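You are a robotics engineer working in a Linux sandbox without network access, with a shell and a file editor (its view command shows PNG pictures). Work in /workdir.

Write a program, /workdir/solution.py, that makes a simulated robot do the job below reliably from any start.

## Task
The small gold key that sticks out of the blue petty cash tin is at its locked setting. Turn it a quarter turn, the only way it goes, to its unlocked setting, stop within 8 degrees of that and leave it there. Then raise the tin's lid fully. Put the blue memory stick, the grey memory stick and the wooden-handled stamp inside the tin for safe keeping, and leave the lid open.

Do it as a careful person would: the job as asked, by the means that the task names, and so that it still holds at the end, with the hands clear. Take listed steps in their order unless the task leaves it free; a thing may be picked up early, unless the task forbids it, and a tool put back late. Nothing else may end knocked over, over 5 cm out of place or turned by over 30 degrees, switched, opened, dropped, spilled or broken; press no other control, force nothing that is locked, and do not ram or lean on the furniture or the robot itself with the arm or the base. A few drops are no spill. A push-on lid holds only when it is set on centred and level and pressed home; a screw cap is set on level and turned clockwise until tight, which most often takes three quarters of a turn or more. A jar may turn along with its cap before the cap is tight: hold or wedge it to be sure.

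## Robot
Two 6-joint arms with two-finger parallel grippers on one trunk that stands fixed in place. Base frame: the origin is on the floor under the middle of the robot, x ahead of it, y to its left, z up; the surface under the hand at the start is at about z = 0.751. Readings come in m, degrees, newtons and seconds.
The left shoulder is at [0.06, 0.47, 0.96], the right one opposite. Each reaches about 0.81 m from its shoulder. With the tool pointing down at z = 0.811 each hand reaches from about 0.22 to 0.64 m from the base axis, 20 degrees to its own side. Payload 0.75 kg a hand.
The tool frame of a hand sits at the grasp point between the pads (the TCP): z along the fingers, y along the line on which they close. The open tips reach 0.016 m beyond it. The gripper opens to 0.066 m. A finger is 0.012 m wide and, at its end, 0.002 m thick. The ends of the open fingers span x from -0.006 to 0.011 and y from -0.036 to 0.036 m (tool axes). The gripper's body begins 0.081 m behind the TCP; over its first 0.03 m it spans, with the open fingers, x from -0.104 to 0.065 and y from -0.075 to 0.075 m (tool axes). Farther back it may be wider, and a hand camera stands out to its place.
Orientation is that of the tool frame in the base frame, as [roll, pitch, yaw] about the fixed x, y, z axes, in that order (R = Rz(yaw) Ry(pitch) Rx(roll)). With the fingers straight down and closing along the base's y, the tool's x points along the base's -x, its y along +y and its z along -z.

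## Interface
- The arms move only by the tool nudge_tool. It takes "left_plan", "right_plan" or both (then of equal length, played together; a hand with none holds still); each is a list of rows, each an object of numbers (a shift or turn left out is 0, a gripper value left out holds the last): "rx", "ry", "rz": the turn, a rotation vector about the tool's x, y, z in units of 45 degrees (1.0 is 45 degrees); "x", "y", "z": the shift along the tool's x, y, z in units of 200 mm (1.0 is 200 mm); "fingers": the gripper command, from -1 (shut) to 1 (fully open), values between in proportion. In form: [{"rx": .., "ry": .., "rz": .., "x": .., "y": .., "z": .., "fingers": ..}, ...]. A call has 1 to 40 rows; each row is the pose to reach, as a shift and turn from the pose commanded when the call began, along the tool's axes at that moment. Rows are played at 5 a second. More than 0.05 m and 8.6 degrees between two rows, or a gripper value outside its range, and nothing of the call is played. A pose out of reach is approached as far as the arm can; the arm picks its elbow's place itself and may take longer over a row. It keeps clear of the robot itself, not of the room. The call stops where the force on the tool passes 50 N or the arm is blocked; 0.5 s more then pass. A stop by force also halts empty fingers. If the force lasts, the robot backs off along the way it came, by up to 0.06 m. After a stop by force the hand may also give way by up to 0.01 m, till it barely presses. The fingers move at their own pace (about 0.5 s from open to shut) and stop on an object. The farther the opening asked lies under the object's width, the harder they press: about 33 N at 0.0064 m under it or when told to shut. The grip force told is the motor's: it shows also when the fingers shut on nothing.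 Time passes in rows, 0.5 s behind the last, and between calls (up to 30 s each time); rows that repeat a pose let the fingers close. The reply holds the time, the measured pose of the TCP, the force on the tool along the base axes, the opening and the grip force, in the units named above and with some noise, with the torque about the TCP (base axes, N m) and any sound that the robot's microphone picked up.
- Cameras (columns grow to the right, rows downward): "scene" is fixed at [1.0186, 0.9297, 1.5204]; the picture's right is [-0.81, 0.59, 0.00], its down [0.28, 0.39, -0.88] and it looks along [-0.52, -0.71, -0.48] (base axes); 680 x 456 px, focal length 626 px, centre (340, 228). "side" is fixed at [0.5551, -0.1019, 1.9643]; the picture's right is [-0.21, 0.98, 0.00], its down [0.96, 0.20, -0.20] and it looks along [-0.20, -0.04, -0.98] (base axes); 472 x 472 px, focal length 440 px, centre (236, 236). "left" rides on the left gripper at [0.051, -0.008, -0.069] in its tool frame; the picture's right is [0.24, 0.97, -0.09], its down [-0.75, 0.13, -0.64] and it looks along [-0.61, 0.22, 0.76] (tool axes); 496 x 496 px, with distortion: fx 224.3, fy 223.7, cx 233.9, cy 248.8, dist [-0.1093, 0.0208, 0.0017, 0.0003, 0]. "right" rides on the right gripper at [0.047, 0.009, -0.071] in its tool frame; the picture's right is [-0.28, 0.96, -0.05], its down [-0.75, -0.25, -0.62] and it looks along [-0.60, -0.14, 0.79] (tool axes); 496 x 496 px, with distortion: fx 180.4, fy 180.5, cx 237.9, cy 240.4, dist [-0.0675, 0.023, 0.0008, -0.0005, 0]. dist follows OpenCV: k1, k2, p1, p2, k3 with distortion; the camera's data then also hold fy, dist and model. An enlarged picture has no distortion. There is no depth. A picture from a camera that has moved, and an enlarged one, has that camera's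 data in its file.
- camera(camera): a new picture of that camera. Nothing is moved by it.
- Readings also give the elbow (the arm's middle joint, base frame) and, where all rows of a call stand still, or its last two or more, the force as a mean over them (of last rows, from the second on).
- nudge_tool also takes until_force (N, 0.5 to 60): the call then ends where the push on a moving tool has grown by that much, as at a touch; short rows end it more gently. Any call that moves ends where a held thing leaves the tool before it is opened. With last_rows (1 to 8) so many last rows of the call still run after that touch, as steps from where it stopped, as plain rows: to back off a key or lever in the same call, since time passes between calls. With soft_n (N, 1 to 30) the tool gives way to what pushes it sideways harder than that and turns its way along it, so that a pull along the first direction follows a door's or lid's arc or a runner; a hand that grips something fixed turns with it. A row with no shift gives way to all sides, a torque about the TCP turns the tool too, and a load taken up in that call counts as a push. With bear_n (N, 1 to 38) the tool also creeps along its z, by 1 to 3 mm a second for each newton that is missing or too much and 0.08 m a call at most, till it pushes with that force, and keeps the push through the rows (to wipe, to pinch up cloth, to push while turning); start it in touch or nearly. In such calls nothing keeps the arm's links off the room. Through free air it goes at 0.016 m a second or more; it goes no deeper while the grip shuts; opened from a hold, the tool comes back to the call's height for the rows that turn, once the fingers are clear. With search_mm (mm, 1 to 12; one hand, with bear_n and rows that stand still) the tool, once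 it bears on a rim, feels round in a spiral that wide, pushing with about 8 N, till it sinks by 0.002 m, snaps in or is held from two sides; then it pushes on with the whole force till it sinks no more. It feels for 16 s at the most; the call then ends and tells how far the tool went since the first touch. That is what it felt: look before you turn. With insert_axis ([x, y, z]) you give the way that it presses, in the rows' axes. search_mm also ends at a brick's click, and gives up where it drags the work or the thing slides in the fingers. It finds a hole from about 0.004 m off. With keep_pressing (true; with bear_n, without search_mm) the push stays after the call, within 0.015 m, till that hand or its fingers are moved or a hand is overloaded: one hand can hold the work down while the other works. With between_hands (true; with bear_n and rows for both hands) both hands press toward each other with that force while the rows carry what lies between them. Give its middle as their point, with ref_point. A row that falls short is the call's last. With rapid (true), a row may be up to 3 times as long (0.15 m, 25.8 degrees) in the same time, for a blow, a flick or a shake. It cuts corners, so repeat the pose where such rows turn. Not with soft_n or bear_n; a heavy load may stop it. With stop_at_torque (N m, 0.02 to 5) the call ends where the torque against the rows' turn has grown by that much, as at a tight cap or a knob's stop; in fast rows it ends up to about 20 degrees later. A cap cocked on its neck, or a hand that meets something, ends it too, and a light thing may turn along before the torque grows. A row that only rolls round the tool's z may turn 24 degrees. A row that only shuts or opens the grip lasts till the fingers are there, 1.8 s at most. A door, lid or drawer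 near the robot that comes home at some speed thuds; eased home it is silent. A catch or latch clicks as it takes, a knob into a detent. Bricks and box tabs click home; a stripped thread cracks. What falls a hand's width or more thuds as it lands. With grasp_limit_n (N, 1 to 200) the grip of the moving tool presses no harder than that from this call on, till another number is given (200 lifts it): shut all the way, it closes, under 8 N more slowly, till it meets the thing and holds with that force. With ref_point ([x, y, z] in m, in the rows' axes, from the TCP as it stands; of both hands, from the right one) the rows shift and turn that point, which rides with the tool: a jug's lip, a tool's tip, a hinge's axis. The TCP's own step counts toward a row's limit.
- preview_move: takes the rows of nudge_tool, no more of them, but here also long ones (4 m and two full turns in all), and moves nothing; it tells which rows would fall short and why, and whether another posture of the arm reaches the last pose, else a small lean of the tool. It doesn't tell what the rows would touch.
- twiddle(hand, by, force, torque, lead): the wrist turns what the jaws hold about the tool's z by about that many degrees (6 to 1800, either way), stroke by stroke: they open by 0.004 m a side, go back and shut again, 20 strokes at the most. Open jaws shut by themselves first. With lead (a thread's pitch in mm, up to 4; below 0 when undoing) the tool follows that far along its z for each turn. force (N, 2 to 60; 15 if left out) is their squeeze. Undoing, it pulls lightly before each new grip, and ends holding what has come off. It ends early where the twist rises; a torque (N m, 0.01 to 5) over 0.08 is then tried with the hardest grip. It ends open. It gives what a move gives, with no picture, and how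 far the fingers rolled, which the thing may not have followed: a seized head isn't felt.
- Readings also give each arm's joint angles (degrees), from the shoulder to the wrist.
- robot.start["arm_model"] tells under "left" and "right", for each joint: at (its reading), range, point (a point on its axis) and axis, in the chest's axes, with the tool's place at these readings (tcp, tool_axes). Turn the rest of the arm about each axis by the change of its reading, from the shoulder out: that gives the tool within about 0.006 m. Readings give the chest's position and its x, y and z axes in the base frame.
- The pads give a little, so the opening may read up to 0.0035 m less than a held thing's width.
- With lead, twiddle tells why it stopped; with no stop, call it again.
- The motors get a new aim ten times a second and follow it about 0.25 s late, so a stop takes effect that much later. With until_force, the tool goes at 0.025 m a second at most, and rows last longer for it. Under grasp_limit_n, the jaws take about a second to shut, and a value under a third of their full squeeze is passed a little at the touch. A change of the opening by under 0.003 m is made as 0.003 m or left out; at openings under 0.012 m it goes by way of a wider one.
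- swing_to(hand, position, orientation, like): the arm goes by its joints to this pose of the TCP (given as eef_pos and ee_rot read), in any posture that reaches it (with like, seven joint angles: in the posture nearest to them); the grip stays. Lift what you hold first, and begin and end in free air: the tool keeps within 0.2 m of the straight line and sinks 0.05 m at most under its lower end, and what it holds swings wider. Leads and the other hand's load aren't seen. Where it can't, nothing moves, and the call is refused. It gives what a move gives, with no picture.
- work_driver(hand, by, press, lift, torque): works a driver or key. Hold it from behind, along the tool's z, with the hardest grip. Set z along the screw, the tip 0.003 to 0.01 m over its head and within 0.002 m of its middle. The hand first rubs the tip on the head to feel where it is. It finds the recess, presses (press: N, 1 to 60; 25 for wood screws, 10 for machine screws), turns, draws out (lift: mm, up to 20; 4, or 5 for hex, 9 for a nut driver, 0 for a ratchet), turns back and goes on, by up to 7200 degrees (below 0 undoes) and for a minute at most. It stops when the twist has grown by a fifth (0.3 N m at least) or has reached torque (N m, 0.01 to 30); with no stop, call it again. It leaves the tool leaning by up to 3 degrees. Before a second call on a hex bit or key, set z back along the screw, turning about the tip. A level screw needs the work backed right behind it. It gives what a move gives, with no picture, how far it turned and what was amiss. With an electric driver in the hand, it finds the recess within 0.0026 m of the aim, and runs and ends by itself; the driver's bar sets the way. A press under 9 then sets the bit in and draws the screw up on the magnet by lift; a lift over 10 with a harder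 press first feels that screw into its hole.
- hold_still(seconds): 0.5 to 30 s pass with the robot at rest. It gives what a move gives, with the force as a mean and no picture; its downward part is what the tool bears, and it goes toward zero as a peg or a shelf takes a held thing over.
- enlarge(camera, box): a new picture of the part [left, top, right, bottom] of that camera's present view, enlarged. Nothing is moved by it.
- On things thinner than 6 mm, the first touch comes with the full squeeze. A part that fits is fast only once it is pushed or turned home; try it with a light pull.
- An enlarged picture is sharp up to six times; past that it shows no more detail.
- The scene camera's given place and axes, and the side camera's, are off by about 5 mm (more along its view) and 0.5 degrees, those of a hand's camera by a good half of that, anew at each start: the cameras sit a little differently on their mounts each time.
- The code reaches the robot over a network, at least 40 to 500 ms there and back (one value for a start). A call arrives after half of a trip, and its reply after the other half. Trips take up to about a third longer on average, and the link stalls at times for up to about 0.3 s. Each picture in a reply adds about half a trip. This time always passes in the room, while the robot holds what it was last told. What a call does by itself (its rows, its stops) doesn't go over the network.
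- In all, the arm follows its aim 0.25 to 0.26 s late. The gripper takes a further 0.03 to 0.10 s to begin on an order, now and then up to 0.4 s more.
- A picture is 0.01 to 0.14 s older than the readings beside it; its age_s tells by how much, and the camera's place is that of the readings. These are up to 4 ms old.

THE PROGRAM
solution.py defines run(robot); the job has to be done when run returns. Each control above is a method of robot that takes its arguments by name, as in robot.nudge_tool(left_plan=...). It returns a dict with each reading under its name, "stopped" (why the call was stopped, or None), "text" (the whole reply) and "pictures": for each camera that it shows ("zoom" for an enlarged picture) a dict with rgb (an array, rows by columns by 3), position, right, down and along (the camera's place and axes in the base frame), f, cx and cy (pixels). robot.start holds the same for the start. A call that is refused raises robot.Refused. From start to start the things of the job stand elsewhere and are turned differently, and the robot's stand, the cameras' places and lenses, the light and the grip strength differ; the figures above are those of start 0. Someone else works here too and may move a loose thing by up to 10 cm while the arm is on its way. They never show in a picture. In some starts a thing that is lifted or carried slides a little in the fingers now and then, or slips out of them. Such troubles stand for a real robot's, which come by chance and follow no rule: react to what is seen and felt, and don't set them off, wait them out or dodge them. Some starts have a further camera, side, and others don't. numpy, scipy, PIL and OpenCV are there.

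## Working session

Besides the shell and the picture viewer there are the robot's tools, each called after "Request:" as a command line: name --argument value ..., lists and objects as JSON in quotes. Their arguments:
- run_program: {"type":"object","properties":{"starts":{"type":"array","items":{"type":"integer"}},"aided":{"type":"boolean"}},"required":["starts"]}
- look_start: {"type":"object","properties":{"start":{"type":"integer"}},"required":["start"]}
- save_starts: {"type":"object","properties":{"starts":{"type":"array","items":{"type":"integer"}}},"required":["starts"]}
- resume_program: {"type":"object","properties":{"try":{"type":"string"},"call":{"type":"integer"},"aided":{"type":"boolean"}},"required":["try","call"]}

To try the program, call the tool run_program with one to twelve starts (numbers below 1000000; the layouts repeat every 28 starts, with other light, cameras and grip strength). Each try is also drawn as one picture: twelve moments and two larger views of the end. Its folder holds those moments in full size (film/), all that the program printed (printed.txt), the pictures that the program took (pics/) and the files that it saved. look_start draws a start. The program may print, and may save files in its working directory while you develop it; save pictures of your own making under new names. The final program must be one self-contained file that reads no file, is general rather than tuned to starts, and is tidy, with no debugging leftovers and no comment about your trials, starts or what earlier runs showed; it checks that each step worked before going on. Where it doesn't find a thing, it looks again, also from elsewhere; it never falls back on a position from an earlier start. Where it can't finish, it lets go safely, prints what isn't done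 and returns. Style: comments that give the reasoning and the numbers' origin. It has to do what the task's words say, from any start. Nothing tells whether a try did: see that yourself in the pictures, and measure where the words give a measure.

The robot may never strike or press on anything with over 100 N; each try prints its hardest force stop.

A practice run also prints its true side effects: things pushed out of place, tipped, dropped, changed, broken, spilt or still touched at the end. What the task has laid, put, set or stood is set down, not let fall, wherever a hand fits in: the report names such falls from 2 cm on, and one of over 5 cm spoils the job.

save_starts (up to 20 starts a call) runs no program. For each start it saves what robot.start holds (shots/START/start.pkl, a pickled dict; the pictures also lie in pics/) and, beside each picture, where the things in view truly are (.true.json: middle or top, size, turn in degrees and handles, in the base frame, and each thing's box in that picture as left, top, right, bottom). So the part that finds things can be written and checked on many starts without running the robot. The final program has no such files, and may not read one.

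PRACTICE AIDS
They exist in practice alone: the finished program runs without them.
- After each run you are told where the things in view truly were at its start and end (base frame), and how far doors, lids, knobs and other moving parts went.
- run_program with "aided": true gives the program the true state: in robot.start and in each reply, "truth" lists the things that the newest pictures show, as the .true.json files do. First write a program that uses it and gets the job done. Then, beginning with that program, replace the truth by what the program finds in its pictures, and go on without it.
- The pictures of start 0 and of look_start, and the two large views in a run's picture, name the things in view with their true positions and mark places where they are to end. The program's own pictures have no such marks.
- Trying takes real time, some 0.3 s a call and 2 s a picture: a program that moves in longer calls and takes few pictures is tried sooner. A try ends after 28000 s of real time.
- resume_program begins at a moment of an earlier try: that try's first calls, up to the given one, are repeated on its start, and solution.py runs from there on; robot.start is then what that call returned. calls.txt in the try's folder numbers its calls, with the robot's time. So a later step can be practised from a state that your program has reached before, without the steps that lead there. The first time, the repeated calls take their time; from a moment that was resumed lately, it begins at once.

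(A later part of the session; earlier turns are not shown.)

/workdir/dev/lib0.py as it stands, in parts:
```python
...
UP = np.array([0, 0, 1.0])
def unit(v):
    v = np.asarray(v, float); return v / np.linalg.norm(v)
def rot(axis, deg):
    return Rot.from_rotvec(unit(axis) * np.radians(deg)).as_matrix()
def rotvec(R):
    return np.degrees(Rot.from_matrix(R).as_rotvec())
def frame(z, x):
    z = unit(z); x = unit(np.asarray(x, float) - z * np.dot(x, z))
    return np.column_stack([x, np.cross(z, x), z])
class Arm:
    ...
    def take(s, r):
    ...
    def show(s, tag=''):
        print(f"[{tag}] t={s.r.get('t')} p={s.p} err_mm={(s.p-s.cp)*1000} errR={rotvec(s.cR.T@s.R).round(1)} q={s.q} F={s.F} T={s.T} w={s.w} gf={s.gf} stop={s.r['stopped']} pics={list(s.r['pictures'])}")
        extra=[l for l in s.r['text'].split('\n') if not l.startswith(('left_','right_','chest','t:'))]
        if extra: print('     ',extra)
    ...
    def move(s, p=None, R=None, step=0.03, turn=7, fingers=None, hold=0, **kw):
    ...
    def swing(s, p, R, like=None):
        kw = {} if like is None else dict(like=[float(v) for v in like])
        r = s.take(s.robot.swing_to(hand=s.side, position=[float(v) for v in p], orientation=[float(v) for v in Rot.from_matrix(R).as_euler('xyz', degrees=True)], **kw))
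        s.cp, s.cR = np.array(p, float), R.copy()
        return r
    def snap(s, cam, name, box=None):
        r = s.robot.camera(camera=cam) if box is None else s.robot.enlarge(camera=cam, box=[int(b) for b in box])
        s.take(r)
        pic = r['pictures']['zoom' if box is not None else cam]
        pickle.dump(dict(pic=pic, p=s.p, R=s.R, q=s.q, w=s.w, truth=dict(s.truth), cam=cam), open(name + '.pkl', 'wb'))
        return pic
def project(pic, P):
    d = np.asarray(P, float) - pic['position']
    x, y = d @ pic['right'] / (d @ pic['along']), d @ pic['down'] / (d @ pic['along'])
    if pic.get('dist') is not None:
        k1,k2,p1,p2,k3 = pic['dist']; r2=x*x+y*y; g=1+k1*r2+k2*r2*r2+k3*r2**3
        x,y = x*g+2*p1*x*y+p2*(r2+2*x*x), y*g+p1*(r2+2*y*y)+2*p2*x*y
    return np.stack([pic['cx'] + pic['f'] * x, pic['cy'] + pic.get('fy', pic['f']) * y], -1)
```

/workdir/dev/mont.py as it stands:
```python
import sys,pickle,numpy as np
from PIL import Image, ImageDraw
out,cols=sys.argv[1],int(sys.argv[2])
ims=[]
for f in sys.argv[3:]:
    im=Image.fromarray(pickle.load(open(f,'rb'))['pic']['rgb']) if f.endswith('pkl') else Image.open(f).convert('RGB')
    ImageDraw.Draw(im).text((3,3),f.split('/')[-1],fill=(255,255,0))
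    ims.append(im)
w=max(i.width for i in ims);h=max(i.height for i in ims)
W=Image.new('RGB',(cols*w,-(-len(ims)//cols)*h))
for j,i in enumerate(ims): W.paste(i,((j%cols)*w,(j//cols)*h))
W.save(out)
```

View /workdir/dev/v.png

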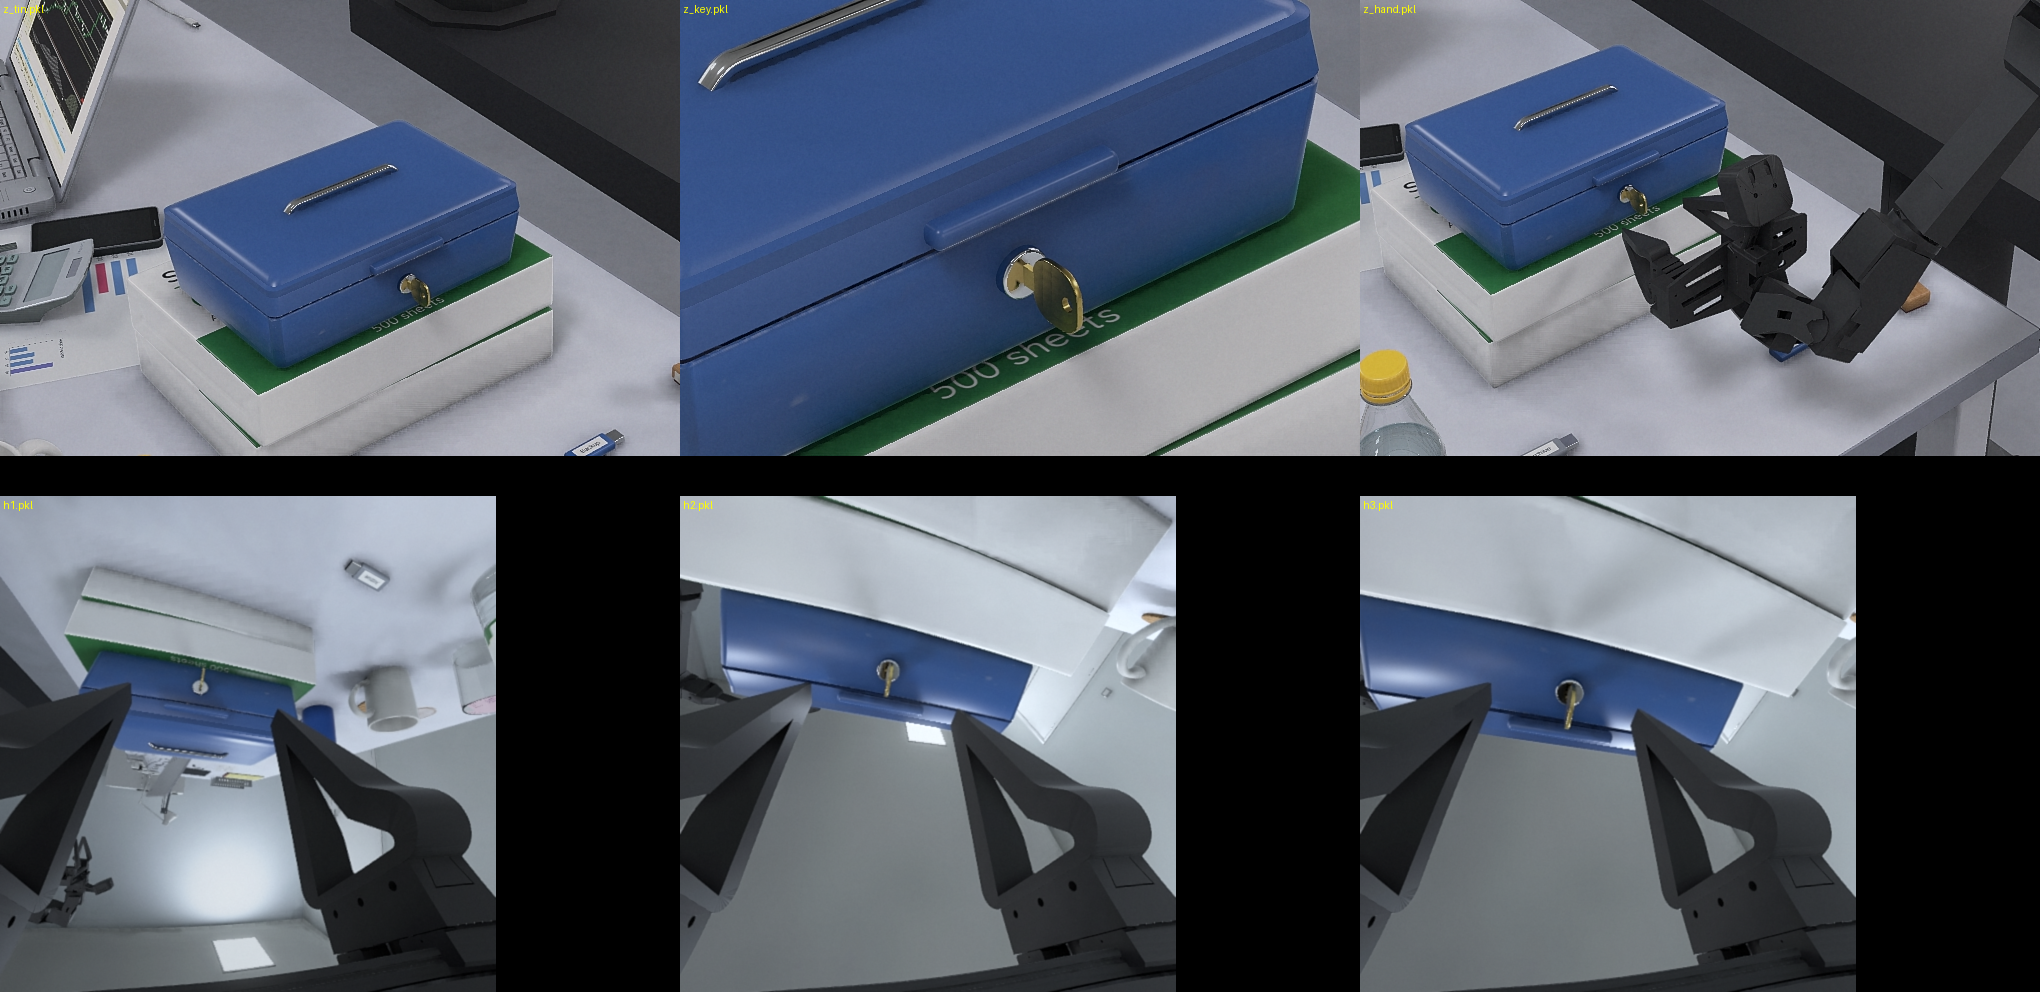

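```bash
cd /workdir; cat >> dev/lib0.py <<'E'
def settle(a, p, R, n=4, tol=0.0008, verbose=True):
    for i in range(n):
        e = p - a.p; w = rotvec(R @ a.R.T)
        if np.linalg.norm(e) < tol and np.linalg.norm(w) < 0.6: break
        a.move(a.cp + e, Rot.from_rotvec(np.radians(w)).as_matrix() @ a.cR)
        if verbose: print('   settle', ((a.p - p) * 1000).round(1), rotvec(R.T @ a.R).round(1), 'cmd-off', ((a.cp - a.p) * 1000).round(1), a.F)
def fing(w): return w / 0.033 - 1
E
cat > dev/e2.py <<'E'
def run(robot):
    a = Arm(robot, 'left')
    T = a.truth
    def zoom(name, P, h, cam='scene'):
        u, v = project(robot.start['pictures'][cam], P)
        pic = a.snap(cam, name, [u - h, v - h, u + h, v + h])
        print(name, 'lock', T['petty cash tin lock']['now'], 'lid', T['petty cash tin lid']['now'], 'tin', T['petty cash tin']['centre'], T['petty cash tin']['yaw'], 'key', T['petty cash key']['centre'])
    key = np.array(T['petty cash key']['centre']); n = unit(T['petty cash tin lock']['axis'])
    piv = np.array(T['petty cash tin lid']['pivot']); ax = unit(T['petty cash tin lid']['axis'])
    R = frame(-n, -UP)
    Rl = frame(-n * np.cos(np.radians(55)) - UP * np.sin(np.radians(55)), -UP)
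    a.swing(key + n * 0.13 + UP * 0.10, Rl); a.show('swing')
    a.move(key + n * 0.06, R, fingers=fing(0.03)); a.show('pre')
    settle(a, key + n * 0.06, R)
    a.snap('left', 'h1')
    a.snap('left', 'h1z', [100, 80, 340, 320])
    a.move(a.cp - n * 0.044, step=0.008); a.show('at')
    settle(a, key + n * 0.016, R)
    a.snap('left', 'h2z', [100, 80, 340, 320])
    zoom('z1', key, 38)
    a.move(fingers=-1, grasp_limit_n=15); a.show('shut')
    a.snap('left', 'h3z', [100, 80, 340, 320])
    for k in range(7):
        a.move(R=rot(n, 15) @ a.cR, turn=5); a.show('turn%d' % k)
        zoom('zt%d' % k, key, 38)
    a.snap('left', 'h4z', [100, 80, 340, 320])
    a.move(fingers=fing(0.015)); a.show('open')
    a.move(a.cp + n * 0.05, step=0.01); a.show('back')
    a.snap('left', 'h5z', [100, 80, 340, 320])
    zoom('z2', key, 38)
E
cat dev/lib0.py dev/e2.py > solution.py
```

```text
(no output)
```

Request:
run_program --starts '[0]' --aided true

```text
start 0: the program ran to its end; ended at 30 s after 33 calls; force stops 0; side effects: none; picture: runs/004_start0/film.png
truly, at the start (base frame, m): petty cash tin lock middle [0.529, 0.09, 0.889], turned to 0.0 degrees (shut 0.0, open 90.0); petty cash tin lid middle [0.535, 0.02, 0.931], turned to -0.0 degrees (shut 0.0, open 105.0); backup memory stick middle [0.429, 0.224, 0.755], turned 93.0 degrees; archive memory stick middle [0.678, 0.212, 0.755], turned 91.0 degrees; petty cash tin middle [0.535, 0.017, 0.881], turned -174.0 degrees; paid stamp middle [0.303, 0.22, 0.79], turned 86.0 degrees; petty cash key middle [0.527, 0.108, 0.888], turned -174.0 degrees; laptop lid middle [0.553, -0.583, 0.876], turned to 116.3 degrees (shut 0.0, open 116.0)
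truly, at the end (base frame, m): petty cash tin lock middle [0.531, 0.09, 0.887], turned to 90.0 degrees (shut 0.0, open 90.0); petty cash tin lid middle [0.536, 0.019, 0.931], turned to -0.0 degrees (shut 0.0, open 105.0); backup memory stick middle [0.429, 0.224, 0.755], turned 93.0 degrees; archive memory stick middle [0.678, 0.212, 0.755], turned 91.0 degrees; petty cash tin middle [0.536, 0.017, 0.881], turned -175.0 degrees; paid stamp middle [0.303, 0.22, 0.79], turned 86.0 degrees; petty cash key middle [0.528, 0.107, 0.888], turned 7.0 degrees; coin middle [0.525, 0.046, 0.86], turned -81.0 degrees; coin middle [0.57, 0.045, 0.86], turned -128.0 degrees; coin middle [0.45, 0.039, 0.86], turned 13.0 degrees; coin middle [0.613, 0.054, 0.86], turned -175.0 degrees; ream of paper middle [0.533, 0.002, 0.829], turned -175.0 degrees; ream of paper middle [0.533, 0.002, 0.777], turned -177.0 degrees; water bottle middle [0.819, 0.279, 0.857], turned 144.0 degrees; lid middle [0.819, 0.279, 0.961], turned 144.0 degrees; mug middle [0.863, 0.072, 0.801], turned -160.0 degrees
truly, parts that move: petty cash tin lock turns from 0 (shut) to 90 (open) degrees: 0 at the start, 0 to 90 on the way, 90 at the end; petty cash tin lid turns from 0 (shut) to 105 (open) degrees: -0 at the start, -0 to -0 on the way, -0 at the end; laptop lid turns from 0 (shut) to 116 (open) degrees: 116.3 at the start, 116.3 to 116.3 on the way, 116.3 at the end
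19.8 p=[0.5258 0.1224 0.8874] err_mm=[-2.735   1.5499 -7.8   ] errR=[-0.   0.7 -0.2] q=[ 18.5  49.7   0.   87.8 108.3  73.9 -95.6] F=[0.4 3.  1.5] T=[-0.14 -0.13 -0.41] w=0.0014 gf=15.1 stop=None pics=[]
      ["left joints allow a turn about the tool's z of: [80.0, -270.0]"]
zt2 lock 30.5 lid -0.0 tin [0.536, 0.017, 0.881] -175.0 key [0.527, 0.107, 0.887]
[turn3] t=21.3 p=[0.5258 0.1223 0.8874] err_mm=[-2.735   1.4499 -7.8   ] errR=[-0.1  0.6 -0.1] q=[ 18.5  49.7   0.   87.8 108.3  73.9 -80.7] F=[1.1 3.  1.6] T=[-0.26 -0.16 -0.5 ] w=0.0014 gf=15.2 stop=None pics=[]
      ["left joints allow a turn about the tool's z of: [90.0, -250.0]"]
zt3 lock 45.4 lid -0.0 tin [0.536, 0.017, 0.881] -175.0 key [0.527, 0.107, 0.887]
[turn4] t=22.8 p=[0.5259 0.1222 0.8877] err_mm=[-2.635   1.3499 -7.5   ] errR=[-0.1  0.6 -0.3] q=[ 18.5  49.7   0.   87.8 108.4  73.9 -65.6] F=[1.1 3.3 1.7] T=[-0.22 -0.15 -0.52] w=0.0014 gf=14.7 stop=None pics=[]
      ["left joints allow a turn about the tool's z of: [110.0, -240.0]"]
zt4 lock 60.6 lid -0.0 tin [0.536, 0.017, 0.881] -175.0 key [0.527, 0.107, 0.887]
[turn5] t=24.2 p=[0.526  0.1221 0.8878] err_mm=[-2.535   1.2499 -7.4   ] errR=[-0.1  0.5 -0.5] q=[ 18.5  49.7   0.   87.8 108.5  73.8 -50.4] F=[0.5 2.4 2. ] T=[-0.25 -0.14 -0.46] w=0.0014 gf=14.7 stop=None pics=[]
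      ["left joints allow a turn about the tool's z of: [120.0, -220.0]"]
zt5 lock 75.9 lid -0.0 tin [0.536, 0.016, 0.881] -175.0 key [0.528, 0.107, 0.887]
[turn6] t=25.8 p=[0.5261 0.122  0.8879] err_mm=[-2.435   1.1499 -7.3   ] errR=[-0.   0.5 -0.2] q=[ 18.5  49.7   0.   87.8 108.5  73.8 -35.7] F=[2.8 3.2 1.5] T=[-0.37 -0.18 -0.44] w=0.0014 gf=15.0 stop=None pics=[]
      ["left joints allow a turn about the tool's z of: [140.0, -210.0]"]
zt6 lock 90.0 lid -0.0 tin [0.536, 0.016, 0.881] -175.0 key [0.528, 0.107, 0.887]
[open] t=27.7 p=[0.5256 0.122  0.8879] err_mm=[-2.935   1.1499 -7.3   ] errR=[-0.   0.6 -0.3] q=[ 18.5  49.7   0.   87.8 108.4  73.9 -35.6] F=[-3.   1.7 -0.3] T=[-0.31 -0.02 -0.14] w=0.0146 gf=0.0 stop=None pics=[]
      ["left joints allow a turn about the tool's z of: [140.0, -210.0]"]
[back] t=29.6 p=[0.5201 0.1701 0.8696] err_mm=[ -3.4598  -0.502  -25.6   ] errR=[-1.3 -0.4 -2.8] q=[ 13.1  49.1   0.   93.1 104.7  77.2 -36.6] F=[ 16.3  -5.6 -12.2] T=[0.24 0.08 0.38] w=0.0146 gf=0.0 stop=None pics=[]
      ["left joints allow a turn about the tool's z of: [130.0, -210.0]"]
z2 lock 90.0 lid -0.0 tin [0.536, 0.017, 0.881] -175.0 key [0.528, 0.107, 0.888]
```

```bash
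cd /workdir; R=runs/004_start0; grep -v 'joints allow' $R/printed.txt | head -22; python3 dev/mont.py dev/v.png 4 $R/h1z.pkl $R/h2z.pkl $R/h3z.pkl $R/h4z.pkl $R/h5z.pkl $R/z1.pkl $R/zt6.pkl $R/z2.pkl; python3 -c "
from PIL import Image
im=Image.open('dev/v.png'); im.resize((im.width*3//4,im.height*3//4)).save('dev/v.png')"
```

```text
[swing] t=2.5 p=[0.5129 0.2377 0.9858] err_mm=[-1.1645  0.3452 -2.2   ] errR=[0.5 0.6 0. ] q=[ 15.2  21.8   0.   80.9  34.8  68.3 -80. ] F=[ 3.7 -1.1  6.3] T=[ 0.17  0.31 -0.21] w=0.0661 gf=0.1 stop=None pics=[]
[pre] t=4.7 p=[0.5178 0.17   0.8806] err_mm=[-3.2298  2.2978 -7.4   ] errR=[ 0.2  1.3 -1. ] q=[  13.    47.6    0.    93.5  103.7   77.5 -141.4] F=[-15.1   3.4   6.9] T=[0.34 0.05 0.09] w=0.03 gf=0.1 stop=None pics=[]
   settle [ 0.5  0.4 -1. ] [-0.2 -0.4 -0.3] cmd-off [ 2.8 -2.7  8.4] [-12.8   4.1   7.6]
   settle [-0.2 -0.4 -0.7] [-0.2 -0.4  0. ] cmd-off [ 3.  -2.3  9.1] [-6.5  2.1  4. ]
   settle [-0.3 -0.6 -1.6] [ 0.  -0.2 -0.1] cmd-off [ 3.3 -1.7 10.7] [-11.    3.2   3.8]
   settle [-0.3 -1.  -0.7] [ 0.3 -0.  -0.1] cmd-off [ 3.6 -0.7 11.4] [-10.7   2.3   3.2]
[at] t=10.5 p=[0.5256 0.1253 0.8915] err_mm=[-3.127   3.0705 -7.2   ] errR=[-0.1  0.7 -0.7] q=[  18.1   48.9    0.    88.2  107.5   73.8 -140.2] F=[-15.4   6.1   6.9] T=[-0.19 -0.1  -0.32] w=0.03 gf=0.1 stop=None pics=[]
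   settle [ 0.3 -0.3 -0.5] [0.  0.2 0.2] cmd-off [ 2.8 -2.7  7.7] [-15.2   5.    7. ]
z1 lock 0.0 lid -0.0 tin [0.535, 0.017, 0.881] -174.0 key [0.527, 0.108, 0.888]
[shut] t=14.5 p=[0.5259 0.1227 0.8875] err_mm=[-2.635   1.8499 -7.7   ] errR=[-0.1  0.8 -0.7] q=[  18.4   49.6    0.    87.8  108.2   73.8 -140.1] F=[-12.7   5.4   5.4] T=[-0.15  0.05 -0.01] w=0.0014 gf=17.6 stop=None pics=[]
[turn0] t=16.0 p=[0.5258 0.1226 0.8874] err_mm=[-2.735   1.7499 -7.8   ] errR=[-0.2  0.8 -0.1] q=[  18.4   49.6    0.    87.8  108.2   73.8 -125.6] F=[-11.5   4.9   5.9] T=[-0.05 -0.11  0.07] w=0.0014 gf=17.4 stop=None pics=[]
zt0 lock 0.2 lid -0.0 tin [0.536, 0.017, 0.881] -175.0 key [0.527, 0.108, 0.888]
[turn1] t=17.9 p=[0.5257 0.1226 0.8874] err_mm=[-2.835   1.7499 -7.8   ] errR=[-0.   0.7 -0.4] q=[  18.4   49.7    0.    87.8  108.2   73.9 -110.4] F=[-10.6   4.3   6.4] T=[ 0.07 -0.07  0.05] w=0.0014 gf=14.9 stop=None pics=[]
zt1 lock 15.5 lid -0.0 tin [0.536, 0.017, 0.881] -175.0 key [0.527, 0.108, 0.887]
[turn2] t=19.8 p=[0.5258 0.1224 0.8874] err_mm=[-2.735   1.5499 -7.8   ] errR=[-0.   0.7 -0.2] q=[ 18.5  49.7   0.   87.8 108.3  73.9 -95.6] F=[0.4 3.  1.5] T=[-0.14 -0.13 -0.41] w=0.0014 gf=15.1 stop=None pics=[]
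zt2 lock 30.5 lid -0.0 tin [0.536, 0.017, 0.881] -175.0 key [0.527, 0.107, 0.887]
[turn3] t=21.3 p=[0.5258 0.1223 0.8874] err_mm=[-2.735   1.4499 -7.8   ] errR=[-0.1  0.6 -0.1] q=[ 18.5  49.7   0.   87.8 108.3  73.9 -80.7] F=[1.1 3.  1.6] T=[-0.26 -0.16 -0.5 ] w=0.0014 gf=15.2 stop=None pics=[]
zt3 lock 45.4 lid -0.0 tin [0.536, 0.017, 0.881] -175.0 key [0.527, 0.107, 0.887]
[turn4] t=22.8 p=[0.5259 0.1222 0.8877] err_mm=[-2.635   1.3499 -7.5   ] errR=[-0.1  0.6 -0.3] q=[ 18.5  49.7   0.   87.8 108.4  73.9 -65.6] F=[1.1 3.3 1.7] T=[-0.22 -0.15 -0.52] w=0.0014 gf=14.7 stop=None pics=[]
zt4 lock 60.6 lid -0.0 tin [0.536, 0.017, 0.881] -175.0 key [0.527, 0.107, 0.887]
[turn5] t=24.2 p=[0.526  0.1221 0.8878] err_mm=[-2.535   1.2499 -7.4   ] errR=[-0.1  0.5 -0.5] q=[ 18.5  49.7   0.   87.8 108.5  73.8 -50.4] F=[0.5 2.4 2. ] T=[-0.25 -0.14 -0.46] w=0.0014 gf=14.7 stop=None pics=[]
zt5 lock 75.9 lid -0.0 tin [0.536, 0.016, 0.881] -175.0 key [0.528, 0.107, 0.887]
```

View /workdir/dev/v.png

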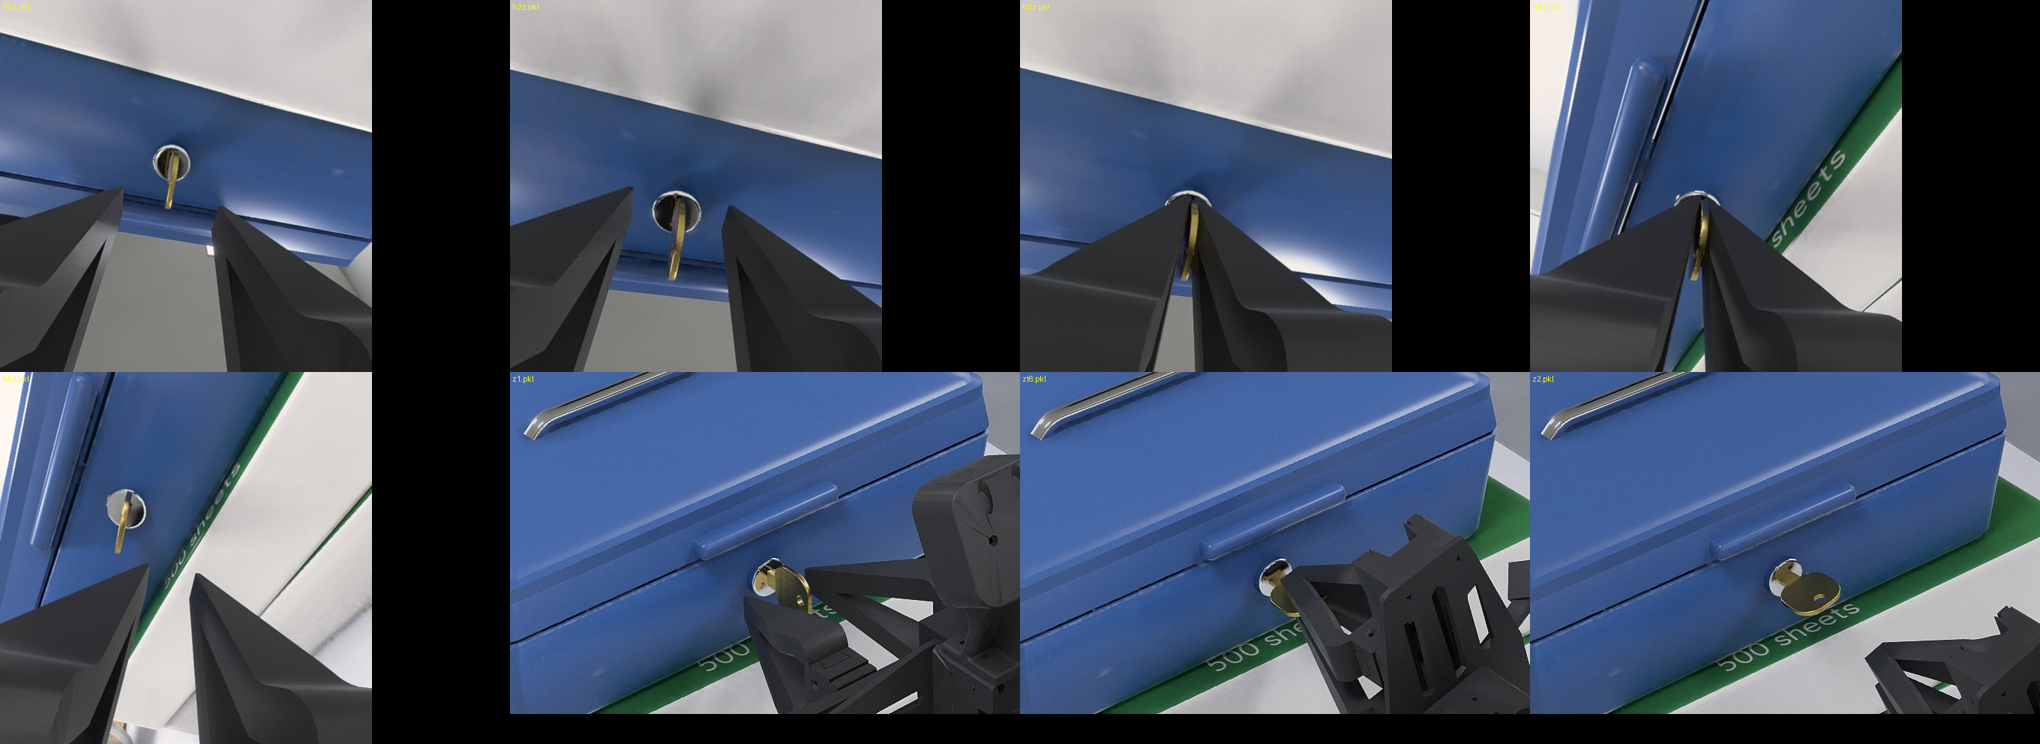

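```bash
cd /workdir; cat >> dev/lib0.py <<'E'
J6 = [0, 1, 3, 4, 5, 6]
class Kin:
    def __init__(s, start, side):
        m = start['arm_model'][side]
        c = np.array([0, 0, 0.96])
        s.at = np.array(m['at'])[J6]; s.range = np.array(m['range'])[J6]
        s.pt = np.array(m['point'])[J6] + c; s.ax = np.array([unit(m['axis'][j]) for j in J6])
        s.tcp = np.array(m['tcp']) + c
        U, _, V = np.linalg.svd(np.array(m['tool_axes']).T); s.R0 = U @ V
    def fk(s, q, full=False):
        R, t = np.eye(3), np.zeros(3); pts, axs = [], []
        for a, p, d in zip(s.ax, s.pt, np.radians(q - s.at)):
            pts.append(R @ p + t); axs.append(R @ a)
            Q = cv2.Rodrigues(a * d)[0]
            t = t + R @ (p - Q @ p); R = R @ Q
        if full: return R @ s.tcp + t, R @ s.R0, np.array(pts), np.array(axs)
        return R @ s.tcp + t, R @ s.R0
    def ik(s, p, R, q):
        q = np.array(q, float)
        for i in range(50):
            P, Q, pts, axs = s.fk(q, True)
            e = np.r_[p - P, 0.2 * Rot.from_matrix(R @ Q.T).as_rotvec()]
            if np.linalg.norm(e) < 1e-6: break
            J = np.vstack([np.cross(axs, P - pts).T, 0.2 * axs.T])
            d = np.linalg.solve(J.T @ J + 1e-5 * np.eye(6), J.T @ e)
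            q += np.degrees(d * min(1, 0.3 / np.abs(d).max()))
        return q
E
cat > dev/e3.py <<'E'
def run(robot):
    a = Arm(robot, 'left'); K = Kin(robot.start, 'left')
    rng = np.random.default_rng(1)
    log = []
    def rec(tag): log.append(dict(tag=tag, cp=a.cp.copy(), cR=a.cR.copy(), p=a.p, R=a.R, q=a.q[J6], F=a.F, T=a.T, t=a.r['t']))
    rec('start')
    for p, R in [([0.52, 0.3, 1.08], frame([0, -1, 0], -UP)), ([0.35, 0.3, 1.0], frame(-UP, [-1, 0, 0])), ([0.62, 0.3, 1.05], frame([0.3, 0, -1], [-1, 0, 0]))]:
        a.swing(np.array(p), R); rec('swing')
        a.move(); rec('still')
        a.take(robot.hold_still(seconds=5)); rec('hold')
        q0 = K.ik(a.cp, a.cR, a.q[J6])
        for d in [3, 6, 5.7, 5.4, 5.1, 4.8, 4.5, 4, 3, 0, -3, -2.5, -2, -1.5, -1, 0]:
            a.move(*K.fk(q0 + d * np.array([1, -1, 1, 1, 1, 1]))); rec('d%.1f' % d)
        a.take(robot.hold_still(seconds=5)); rec('hold')
    pickle.dump((log, {'arm_model': robot.start['arm_model']}), open('log.pkl', 'wb'))
E
cat dev/lib0.py dev/e3.py > solution.py
```

```text
(no output)
```

Request:
run_program --starts '[0,31]' --aided true

```text
start 0: the program ran to its end; ended at 89 s after 60 calls; force stops 0; side effects: none; picture: runs/005_start0/film.png
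truly, at the start (base frame, m): petty cash tin lock middle [0.529, 0.09, 0.889], turned to 0.0 degrees (shut 0.0, open 90.0); petty cash tin lid middle [0.535, 0.02, 0.931], turned to -0.0 degrees (shut 0.0, open 105.0); backup memory stick middle [0.429, 0.224, 0.755], turned 93.0 degrees; archive memory stick middle [0.678, 0.212, 0.755], turned 91.0 degrees; petty cash tin middle [0.535, 0.017, 0.881], turned -174.0 degrees; paid stamp middle [0.303, 0.22, 0.79], turned 86.0 degrees; petty cash key middle [0.527, 0.108, 0.888], turned -174.0 degrees; laptop lid middle [0.553, -0.583, 0.876], turned to 116.3 degrees (shut 0.0, open 116.0)
truly, at the end (base frame, m): petty cash tin lid middle [0.535, 0.02, 0.931], turned to -0.0 degrees (shut 0.0, open 105.0); backup memory stick middle [0.429, 0.224, 0.755], turned 93.0 degrees; archive memory stick middle [0.678, 0.212, 0.755], turned 91.0 degrees; petty cash tin middle [0.535, 0.017, 0.881], turned -174.0 degrees; paid stamp middle [0.303, 0.22, 0.79], turned 86.0 degrees; lid middle [0.819, 0.279, 0.961], turned 144.0 degrees; petty cash key middle [0.527, 0.108, 0.888], turned -174.0 degrees; water bottle middle [0.819, 0.279, 0.857], turned 144.0 degrees; ream of paper middle [0.533, 0.002, 0.829], turned -175.0 degrees; laptop lid middle [0.553, -0.583, 0.876], turned to 116.3 degrees (shut 0.0, open 116.0); ream of paper middle [0.533, 0.002, 0.777], turned -177.0 degrees; water glass middle [0.938, 0.204, 0.8], turned 69.0 degrees; mug middle [0.863, 0.072, 0.801], turned -160.0 degrees
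truly, parts that move: petty cash tin lock turns from 0 (shut) to 90 (open) degrees: 0 at the start, 0 to 0 on the way, 0 at the end; petty cash tin lid turns from 0 (shut) to 105 (open) degrees: -0 at the start, -0 to -0 on the way, -0 at the end; laptop lid turns from 0 (shut) to 116 (open) degrees: 116.3 at the start, 116.3 to 116.3 on the way, 116.3 at the end

start 31: the program ran to its end; ended at 98 s after 60 calls; force stops 0; side effects: none; picture: runs/005_start31/film.png
truly, at the start (base frame, m): petty cash tin lock middle [0.49, 0.058, 0.883], turned to 0.0 degrees (shut 0.0, open 90.0); petty cash tin lid middle [0.483, -0.013, 0.925], turned to -0.0 degrees (shut 0.0, open 105.0); backup memory stick middle [0.396, 0.155, 0.748], turned 82.0 degrees; archive memory stick middle [0.671, 0.159, 0.748], turned 83.0 degrees; petty cash tin middle [0.483, -0.015, 0.875], turned 175.0 degrees; paid stamp middle [0.282, 0.218, 0.783], turned 108.0 degrees; laptop lid middle [0.463, -0.632, 0.87], turned to 116.3 degrees (shut 0.0, open 116.0); petty cash key middle [0.49, 0.076, 0.881], turned 175.0 degrees
truly, at the end (base frame, m): petty cash tin lock middle [0.49, 0.058, 0.883], turned to 0.0 degrees (shut 0.0, open 90.0); petty cash tin lid middle [0.483, -0.013, 0.925], turned to -0.0 degrees (shut 0.0, open 105.0); backup memory stick middle [0.396, 0.155, 0.748], turned 82.0 degrees; archive memory stick middle [0.671, 0.159, 0.748], turned 83.0 degrees; petty cash tin middle [0.483, -0.015, 0.875], turned 175.0 degrees; paid stamp middle [0.282, 0.218, 0.783], turned 108.0 degrees; lid middle [0.808, 0.222, 0.954], turned 83.0 degrees; water bottle middle [0.808, 0.222, 0.851], turned 83.0 degrees; petty cash key middle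 [0.49, 0.076, 0.881], turned 175.0 degrees; laptop lid middle [0.463, -0.632, 0.87], turned to 116.3 degrees (shut 0.0, open 116.0); pen pot middle [0.781, 0.021, 0.791], turned -45.0 degrees; ream of paper middle [0.493, -0.047, 0.822], turned -180.0 degrees; water glass middle [0.918, 0.128, 0.787], turned 129.0 degrees
truly, parts that move: petty cash tin lock turns from 0 (shut) to 90 (open) degrees: 0 at the start, 0 to 0 on the way, 0 at the end; petty cash tin lid turns from 0 (shut) to 105 (open) degrees: -0 at the start, -0 to -0 on the way, -0 at the end; laptop lid turns from 0 (shut) to 116 (open) degrees: 116.3 at the start, 116.3 to 116.3 on the way, 116.3 at the end
```

```bash
cd /workdir; cat > dev/an3.py <<'E'
import sys; sys.path.insert(0,'dev')
from lib0 import *
log,st=pickle.load(open(sys.argv[1]+'/log.pkl','rb'))
K=Kin(st,'left')
np.set_printoptions(precision=2,formatter={'float':lambda x:'%6.2f'%x})
for l in log[:int(sys.argv[2])]:
    qc=K.ik(l['cp'],l['cR'],l['q']); qm=K.ik(l['p'],l['R'],l['q'])
    P,R=K.fk(l['q'])
    print('%6s'%l['tag'],'qc-qm',qc-qm,'fkerr %.1f'%(np.linalg.norm(P-l['p'])*1000),'p-cp',(l['p']-l['cp'])*1000, l['q'] if l['tag']=='swing' else '')
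E
python3 dev/an3.py runs/005_start0 61; python3 dev/an3.py runs/005_start31 21
```

```text
 start qc-qm [  0.00   0.00   0.00   0.00   0.00   0.00] fkerr 0.7 p-cp [  0.00   0.00   0.00] 
 swing qc-qm [ -0.17  -0.19   0.17   0.74  -0.03  -0.39] fkerr 0.4 p-cp [ -0.90  -1.30  -3.00] [ -3.50  26.60  87.40  87.70  93.40 -113.70]
 still qc-qm [ -0.14  -0.17   0.08   0.69   0.02  -0.36] fkerr 0.6 p-cp [ -0.80  -1.10  -3.20] 
  hold qc-qm [ -0.14  -0.17   0.08   0.69   0.02  -0.36] fkerr 0.6 p-cp [ -0.80  -1.10  -3.20] 
  d3.0 qc-qm [  0.17  -2.39   0.08   0.75   0.41   0.20] fkerr 0.2 p-cp [  6.45   1.19 -20.71] 
  d6.0 qc-qm [  0.26  -2.18  -0.07   0.66   0.53   0.24] fkerr 0.4 p-cp [  7.46   1.13 -18.87] 
  d5.7 qc-qm [ -0.04  -1.76  -0.57   0.30   0.10  -0.17] fkerr 0.5 p-cp [  3.47  -0.57 -16.27] 
  d5.4 qc-qm [ -0.17  -1.49  -0.73   0.17  -0.23   0.00] fkerr 0.3 p-cp [  1.09  -1.21 -14.17] 
  d5.1 qc-qm [ -0.24  -1.22  -0.80   0.10  -0.15  -0.12] fkerr 0.4 p-cp [  0.32  -1.68 -12.46] 
  d4.8 qc-qm [ -0.21  -0.93  -0.96  -0.07  -0.11  -0.06] fkerr 0.1 p-cp [ -0.33  -1.50 -10.63] 
  d4.5 qc-qm [ -0.18  -0.63  -0.80   0.12  -0.34  -0.29] fkerr 0.5 p-cp [ -1.67  -1.14  -8.00] 
  d4.0 qc-qm [ -0.27  -0.19  -0.67   0.07  -0.23  -0.26] fkerr 0.7 p-cp [ -2.54  -1.87  -4.26] 
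  d3.0 qc-qm [ -0.20   0.04  -1.00   0.11  -0.07  -0.15] fkerr 0.5 p-cp [ -3.05  -1.51  -4.41] 
  d0.0 qc-qm [ -0.21  -0.34  -0.65   0.20  -0.34   0.10] fkerr 0.9 p-cp [ -2.70  -1.70  -5.70] 
 d-3.0 qc-qm [ -0.24  -0.17  -0.96  -0.01  -0.38  -0.13] fkerr 0.6 p-cp [ -3.84  -2.39  -5.18] 
 d-2.5 qc-qm [  0.13  -0.91  -0.14   0.49   0.04   0.37] fkerr 0.4 p-cp [  0.92   1.27  -9.61] 
 d-2.0 qc-qm [  0.11  -1.37  -0.25   0.52   0.45   0.37] fkerr 0.1 p-cp [  2.64   1.24 -14.53] 
 d-1.5 qc-qm [  0.10  -1.91  -0.08   0.46   0.22   0.28] fkerr 0.2 p-cp [  3.42   1.22 -17.42] 
 d-1.0 qc-qm [  0.09  -2.33  -0.26   0.56   0.67   0.28] fkerr 0.2 p-cp [  4.96   1.11 -22.50] 
  d0.0 qc-qm [  0.14  -2.42  -0.27   0.45   0.50   0.35] fkerr 0.4 p-cp [  5.30   1.40 -22.40] 
  hold qc-qm [  0.13  -2.44  -0.27   0.42   0.39   0.36] fkerr 0.5 p-cp [  5.00   1.30 -22.30] 
 swing qc-qm [  0.22  -1.91   0.12  -0.26  -0.26   0.39] fkerr 0.4 p-cp [  0.90  -0.10 -10.60] [ 30.20  -1.30 105.20   0.30  78.10  29.90]
 still qc-qm [  0.17  -1.88   0.09  -0.13  -0.21   0.32] fkerr 0.3 p-cp [  1.00   0.10 -10.60] 
  hold qc-qm [  0.17  -1.88   0.09  -0.13  -0.21   0.32] fkerr 0.3 p-cp [  1.00   0.10 -10.60] 
  d3.0 qc-qm [  0.32  -1.73   0.12   0.10   0.26   0.50] fkerr 0.4 p-cp [  3.34   0.30  -8.88] 
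  d6.0 qc-qm [  0.24  -1.75   0.24   0.40   0.15   0.01] fkerr 0.4 p-cp [  3.88   0.34  -7.80] 
  d5.7 qc-qm [ -0.07  -1.18  -0.33   0.10  -0.15  -0.30] fkerr 0.3 p-cp [ -1.02   0.71  -7.43] 
  d5.4 qc-qm [ -0.19  -0.95  -0.59  -0.22  -0.29   0.08] fkerr 0.2 p-cp [ -3.52   0.44  -7.36] 
  d5.1 qc-qm [ -0.24  -0.61  -0.68  -0.11  -0.51  -0.05] fkerr 0.4 p-cp [ -4.62   1.33  -6.09] 
  d4.8 qc-qm [ -0.23  -0.29  -0.73   0.00  -0.39  -0.21] fkerr 0.3 p-cp [ -4.42   1.70  -4.82] 
  d4.5 qc-qm [ -0.13  -0.16  -0.61  -0.20  -0.40  -0.04] fkerr 0.5 p-cp [ -4.13   1.23  -3.56] 
  d4.0 qc-qm [ -0.13   0.14  -0.89  -0.28  -0.25  -0.10] fkerr 0.3 p-cp [ -5.10   1.51  -3.43] 
  d3.0 qc-qm [ -0.10   0.10  -0.88  -0.23  -0.23  -0.21] fkerr 0.1 p-cp [ -4.86   1.60  -3.68] 
  d0.0 qc-qm [ -0.22  -0.07  -0.72  -0.18  -0.50  -0.18] fkerr 0.1 p-cp [ -5.30   0.90  -4.00] 
 d-3.0 qc-qm [ -0.10   0.21  -1.02  -0.35  -0.24  -0.07] fkerr 0.3 p-cp [ -5.90   1.02  -4.16] 
 d-2.5 qc-qm [  0.31  -0.36  -0.46   0.01   0.21   0.27] fkerr 0.4 p-cp [ -0.16   2.28  -4.60] 
 d-2.0 qc-qm [  0.37  -0.84  -0.05   0.05   0.11   0.57] fkerr 0.2 p-cp [  1.70   1.86  -5.45] 
 d-1.5 qc-qm [  0.24  -1.32   0.26   0.17   0.05   0.44] fkerr 0.4 p-cp [  2.87   0.75  -6.70] 
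 d-1.0 qc-qm [  0.10  -1.87   0.32   0.31  -0.04   0.00] fkerr 0.1 p-cp [  2.97   0.26  -9.66] 
  d0.0 qc-qm [  0.28  -1.74   0.03   0.24   0.31   0.44] fkerr 0.4 p-cp [  3.20   1.00 -10.10] 
  hold qc-qm [  0.17  -1.70  -0.01   0.24   0.31   0.32] fkerr 0.3 p-cp [  2.70   0.50 -10.10] 
 swing qc-qm [ -0.04  -0.28  -0.85  -0.51   0.03   0.01] fkerr 0.4 p-cp [ -1.40  -1.80  -8.00] [ 18.70  43.70  27.10  -4.80  94.50  17.50]
 still qc-qm [ -0.05  -0.37  -0.70  -0.51  -0.04   0.01] fkerr 0.7 p-cp [ -1.30  -1.90  -8.00] 
  hold qc-qm [ -0.05  -0.38  -0.67  -0.48  -0.06  -0.09] fkerr 0.7 p-cp [ -1.30  -1.90  -8.00] 
  d3.0 qc-qm [  0.08  -3.08   0.24   0.39   0.08   0.31] fkerr 0.4 p-cp [  5.65   0.07 -29.07] 
  d6.0 qc-qm [  0.16  -2.74  -0.15   0.20   0.50   0.39] fkerr 0.7 p-cp [  6.45  -0.50 -26.76] 
  d5.7 qc-qm [ -0.16  -2.29  -0.28   0.05  -0.06  -0.00] fkerr 0.6 p-cp [  2.33  -2.56 -23.53] 
  d5.4 qc-qm [ -0.30  -1.90  -0.64   0.00   0.25  -0.06] fkerr 0.5 p-cp [  1.52  -3.86 -21.70] 
  d5.1 qc-qm [ -0.30  -1.55  -0.65  -0.03   0.03  -0.09] fkerr 0.5 p-cp [  0.24  -3.40 -18.48] 
  d4.8 qc-qm [ -0.20  -1.55   0.94  -0.26  -0.92  -0.32] fkerr 0.2 p-cp [ -0.11  -3.07 -10.37] 
  d4.5 qc-qm [ -0.24  -0.88  -0.80  -0.28   0.15  -0.19] fkerr 0.3 p-cp [ -0.64  -3.27 -12.95] 
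  d4.0 qc-qm [ -0.16  -0.90   0.11  -0.23  -0.39  -0.47] fkerr 0.4 p-cp [ -0.51  -2.33  -8.48] 
  d3.0 qc-qm [ -0.11  -0.51  -0.54  -0.40  -0.55   0.01] fkerr 0.4 p-cp [ -2.65  -1.63  -8.57] 
  d0.0 qc-qm [ -0.09   0.17  -1.85  -0.32   0.20  -0.35] fkerr 0.3 p-cp [ -3.00  -1.10  -9.00] 
 d-3.0 qc-qm [ -0.16  -0.49  -0.58  -0.27  -0.17  -0.34] fkerr 0.6 p-cp [ -1.34  -2.39  -8.89] 
 d-2.5 qc-qm [  0.13  -1.13  -0.51   0.21   0.18  -0.08] fkerr 0.6 p-cp [  1.73   1.67 -14.65] 
 d-2.0 qc-qm [  0.21  -1.43  -0.49  -0.05   0.32   0.28] fkerr 0.6 p-cp [  2.60   1.35 -17.53] 
 d-1.5 qc-qm [  0.14  -2.17  -0.91   0.10   0.39   0.05] fkerr 0.6 p-cp [  2.85   0.96 -27.52] 
 d-1.0 qc-qm [  0.23  -2.63  -0.69  -0.00   0.66   0.32] fkerr 0.6 p-cp [  4.78   0.99 -30.63] 
  d0.0 qc-qm [  0.08  -2.89  -0.34   0.23   0.19  -0.09] fkerr 0.3 p-cp [  4.10   0.30 -31.30] 
  hold qc-qm [  0.12  -2.62  -0.91   0.19   0.41  -0.07] fkerr 0.3 p-cp [  3.60   0.80 -31.70] 
 start qc-qm [  0.00   0.00   0.00   0.00   0.00   0.00] fkerr 0.6 p-cp [  0.00   0.00   0.00] 
 swing qc-qm [ -0.20  -0.30   0.31   0.68  -0.14  -0.17] fkerr 0.6 p-cp [ -0.70  -1.50  -2.90] [ -3.50  26.70  87.20  87.70  93.60 -113.90]
 still qc-qm [ -0.20  -0.33   0.33   0.59  -0.18  -0.14] fkerr 0.6 p-cp [ -0.60  -1.50  -2.70] 
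  hold qc-qm [ -0.20  -0.34   0.32   0.59  -0.18  -0.13] fkerr 0.7 p-cp [ -0.60  -1.50  -2.80] 
  d3.0 qc-qm [  0.09  -2.36   0.43   0.63   0.35  -0.01] fkerr 0.3 p-cp [  6.85   0.59 -18.40] 
  d6.0 qc-qm [ -0.03  -2.17   0.22   0.58   0.52   0.11] fkerr 0.4 p-cp [  6.95  -0.96 -17.25] 
  d5.7 qc-qm [ -0.33  -1.83  -0.19   0.19   0.17  -0.16] fkerr 0.5 p-cp [  3.66  -2.67 -14.96] 
  d5.4 qc-qm [ -0.29  -1.49  -0.52   0.09  -0.10  -0.35] fkerr 0.5 p-cp [  1.58  -2.10 -13.25] 
  d5.1 qc-qm [ -0.21  -1.30  -0.74   0.13  -0.05  -0.30] fkerr 0.3 p-cp [  1.02  -1.58 -13.04] 
  d4.8 qc-qm [ -0.23  -0.93  -0.57   0.30  -0.23  -0.48] fkerr 0.4 p-cp [ -0.53  -1.59  -9.92] 
  d4.5 qc-qm [ -0.18  -0.57  -0.92  -0.01  -0.09  -0.05] fkerr 0.5 p-cp [ -1.07  -1.24  -8.09] 
  d4.0 qc-qm [ -0.17  -0.30  -0.73   0.28  -0.27  -0.10] fkerr 0.3 p-cp [ -2.44  -1.16  -5.95] 
  d3.0 qc-qm [ -0.19  -0.08  -1.08   0.11  -0.08  -0.22] fkerr 0.3 p-cp [ -2.95  -1.41  -5.60] 
  d0.0 qc-qm [ -0.09   0.02  -1.22   0.24  -0.12  -0.29] fkerr 0.4 p-cp [ -3.70  -0.90  -5.90] 
 d-3.0 qc-qm [ -0.28  -0.29  -0.95   0.11  -0.27  -0.13] fkerr 0.4 p-cp [ -3.53  -2.69  -6.69] 
 d-2.5 qc-qm [ -0.06  -0.79  -0.37   0.63   0.31   0.15] fkerr 0.3 p-cp [  0.32  -0.33 -10.52] 
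 d-2.0 qc-qm [ -0.03  -1.28  -0.06   0.37   0.51   0.44] fkerr 0.4 p-cp [  3.04   0.14 -12.53] 
 d-1.5 qc-qm [  0.01  -1.80   0.25   0.73   0.55   0.18] fkerr 0.4 p-cp [  4.42   0.62 -16.43] 
 d-1.0 qc-qm [  0.23  -2.24  -0.16   0.60   0.52   0.24] fkerr 0.3 p-cp [  4.96   2.31 -21.20] 
  d0.0 qc-qm [  0.20  -2.34  -0.03   0.62   0.52   0.29] fkerr 0.2 p-cp [  5.70   1.90 -21.30] 
  hold qc-qm [  0.21  -2.36   0.07   0.56   0.15   0.26] fkerr 0.1 p-cp [  4.90   2.00 -20.20] 
```

```bash
cd /workdir; cat > dev/an4.py <<'E'
import sys; sys.path.insert(0,'dev')
from lib0 import *
X=[]
def grav(K,q):
    P,R,pts,axs=K.fk(q,True)
    ms=[(0.85,pts[2],2),(0.6,pts[4],3),(0.9,P-0.10*R[:,2],6)]
    return np.array([sum(9.81*m*np.cross(c-pts[j],UP)@axs[j] for m,c,k in ms if j<k) for j in range(6)])
for d in ['runs/005_start0','runs/005_start31']:
    log,st=pickle.load(open(d+'/log.pkl','rb'))
    K=Kin(st,'left'); prev=None
    for l in log:
        qc=K.ik(l['cp'],l['cR'],l['q']); qm=K.ik(l['p'],l['R'],l['q'])
        if l['tag'][0]=='d': X.append((qc-qm,qm-prev,grav(K,qm)))
        prev=qm
E,D,G=map(np.array,zip(*X))
for j in range(6):
    m=abs(D[:,j])>0.4
    s=np.sign(D[m,j]); A=np.c_[G[m,j],s,s*abs(G[m,j])]
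    c=np.linalg.lstsq(A,E[m,j],rcond=1e-3)[0]
    print(j,m.sum(),c,'rms',np.std(A@c-E[m,j]).round(3),'G',G[:,j].min().round(2),G[:,j].max().round(2))
E
python3 dev/an4.py
```

```text
0 59 [0.     0.1556 0.    ] rms 0.119 G 0.0 0.0
1 35 [0.1537 0.6355 0.0522] rms 0.207 G -10.43 -4.61
2 59 [ 0.1011  1.9333 -0.3819] rms 0.563 G -4.44 -3.86
3 59 [0.4616 0.1725 0.0429] rms 0.117 G -0.12 0.8
4 62 [0.3095 0.0159 0.5382] rms 0.337 G -0.27 0.4
5 59 [0.     0.1846 0.    ] rms 0.173 G -0.0 0.0
```

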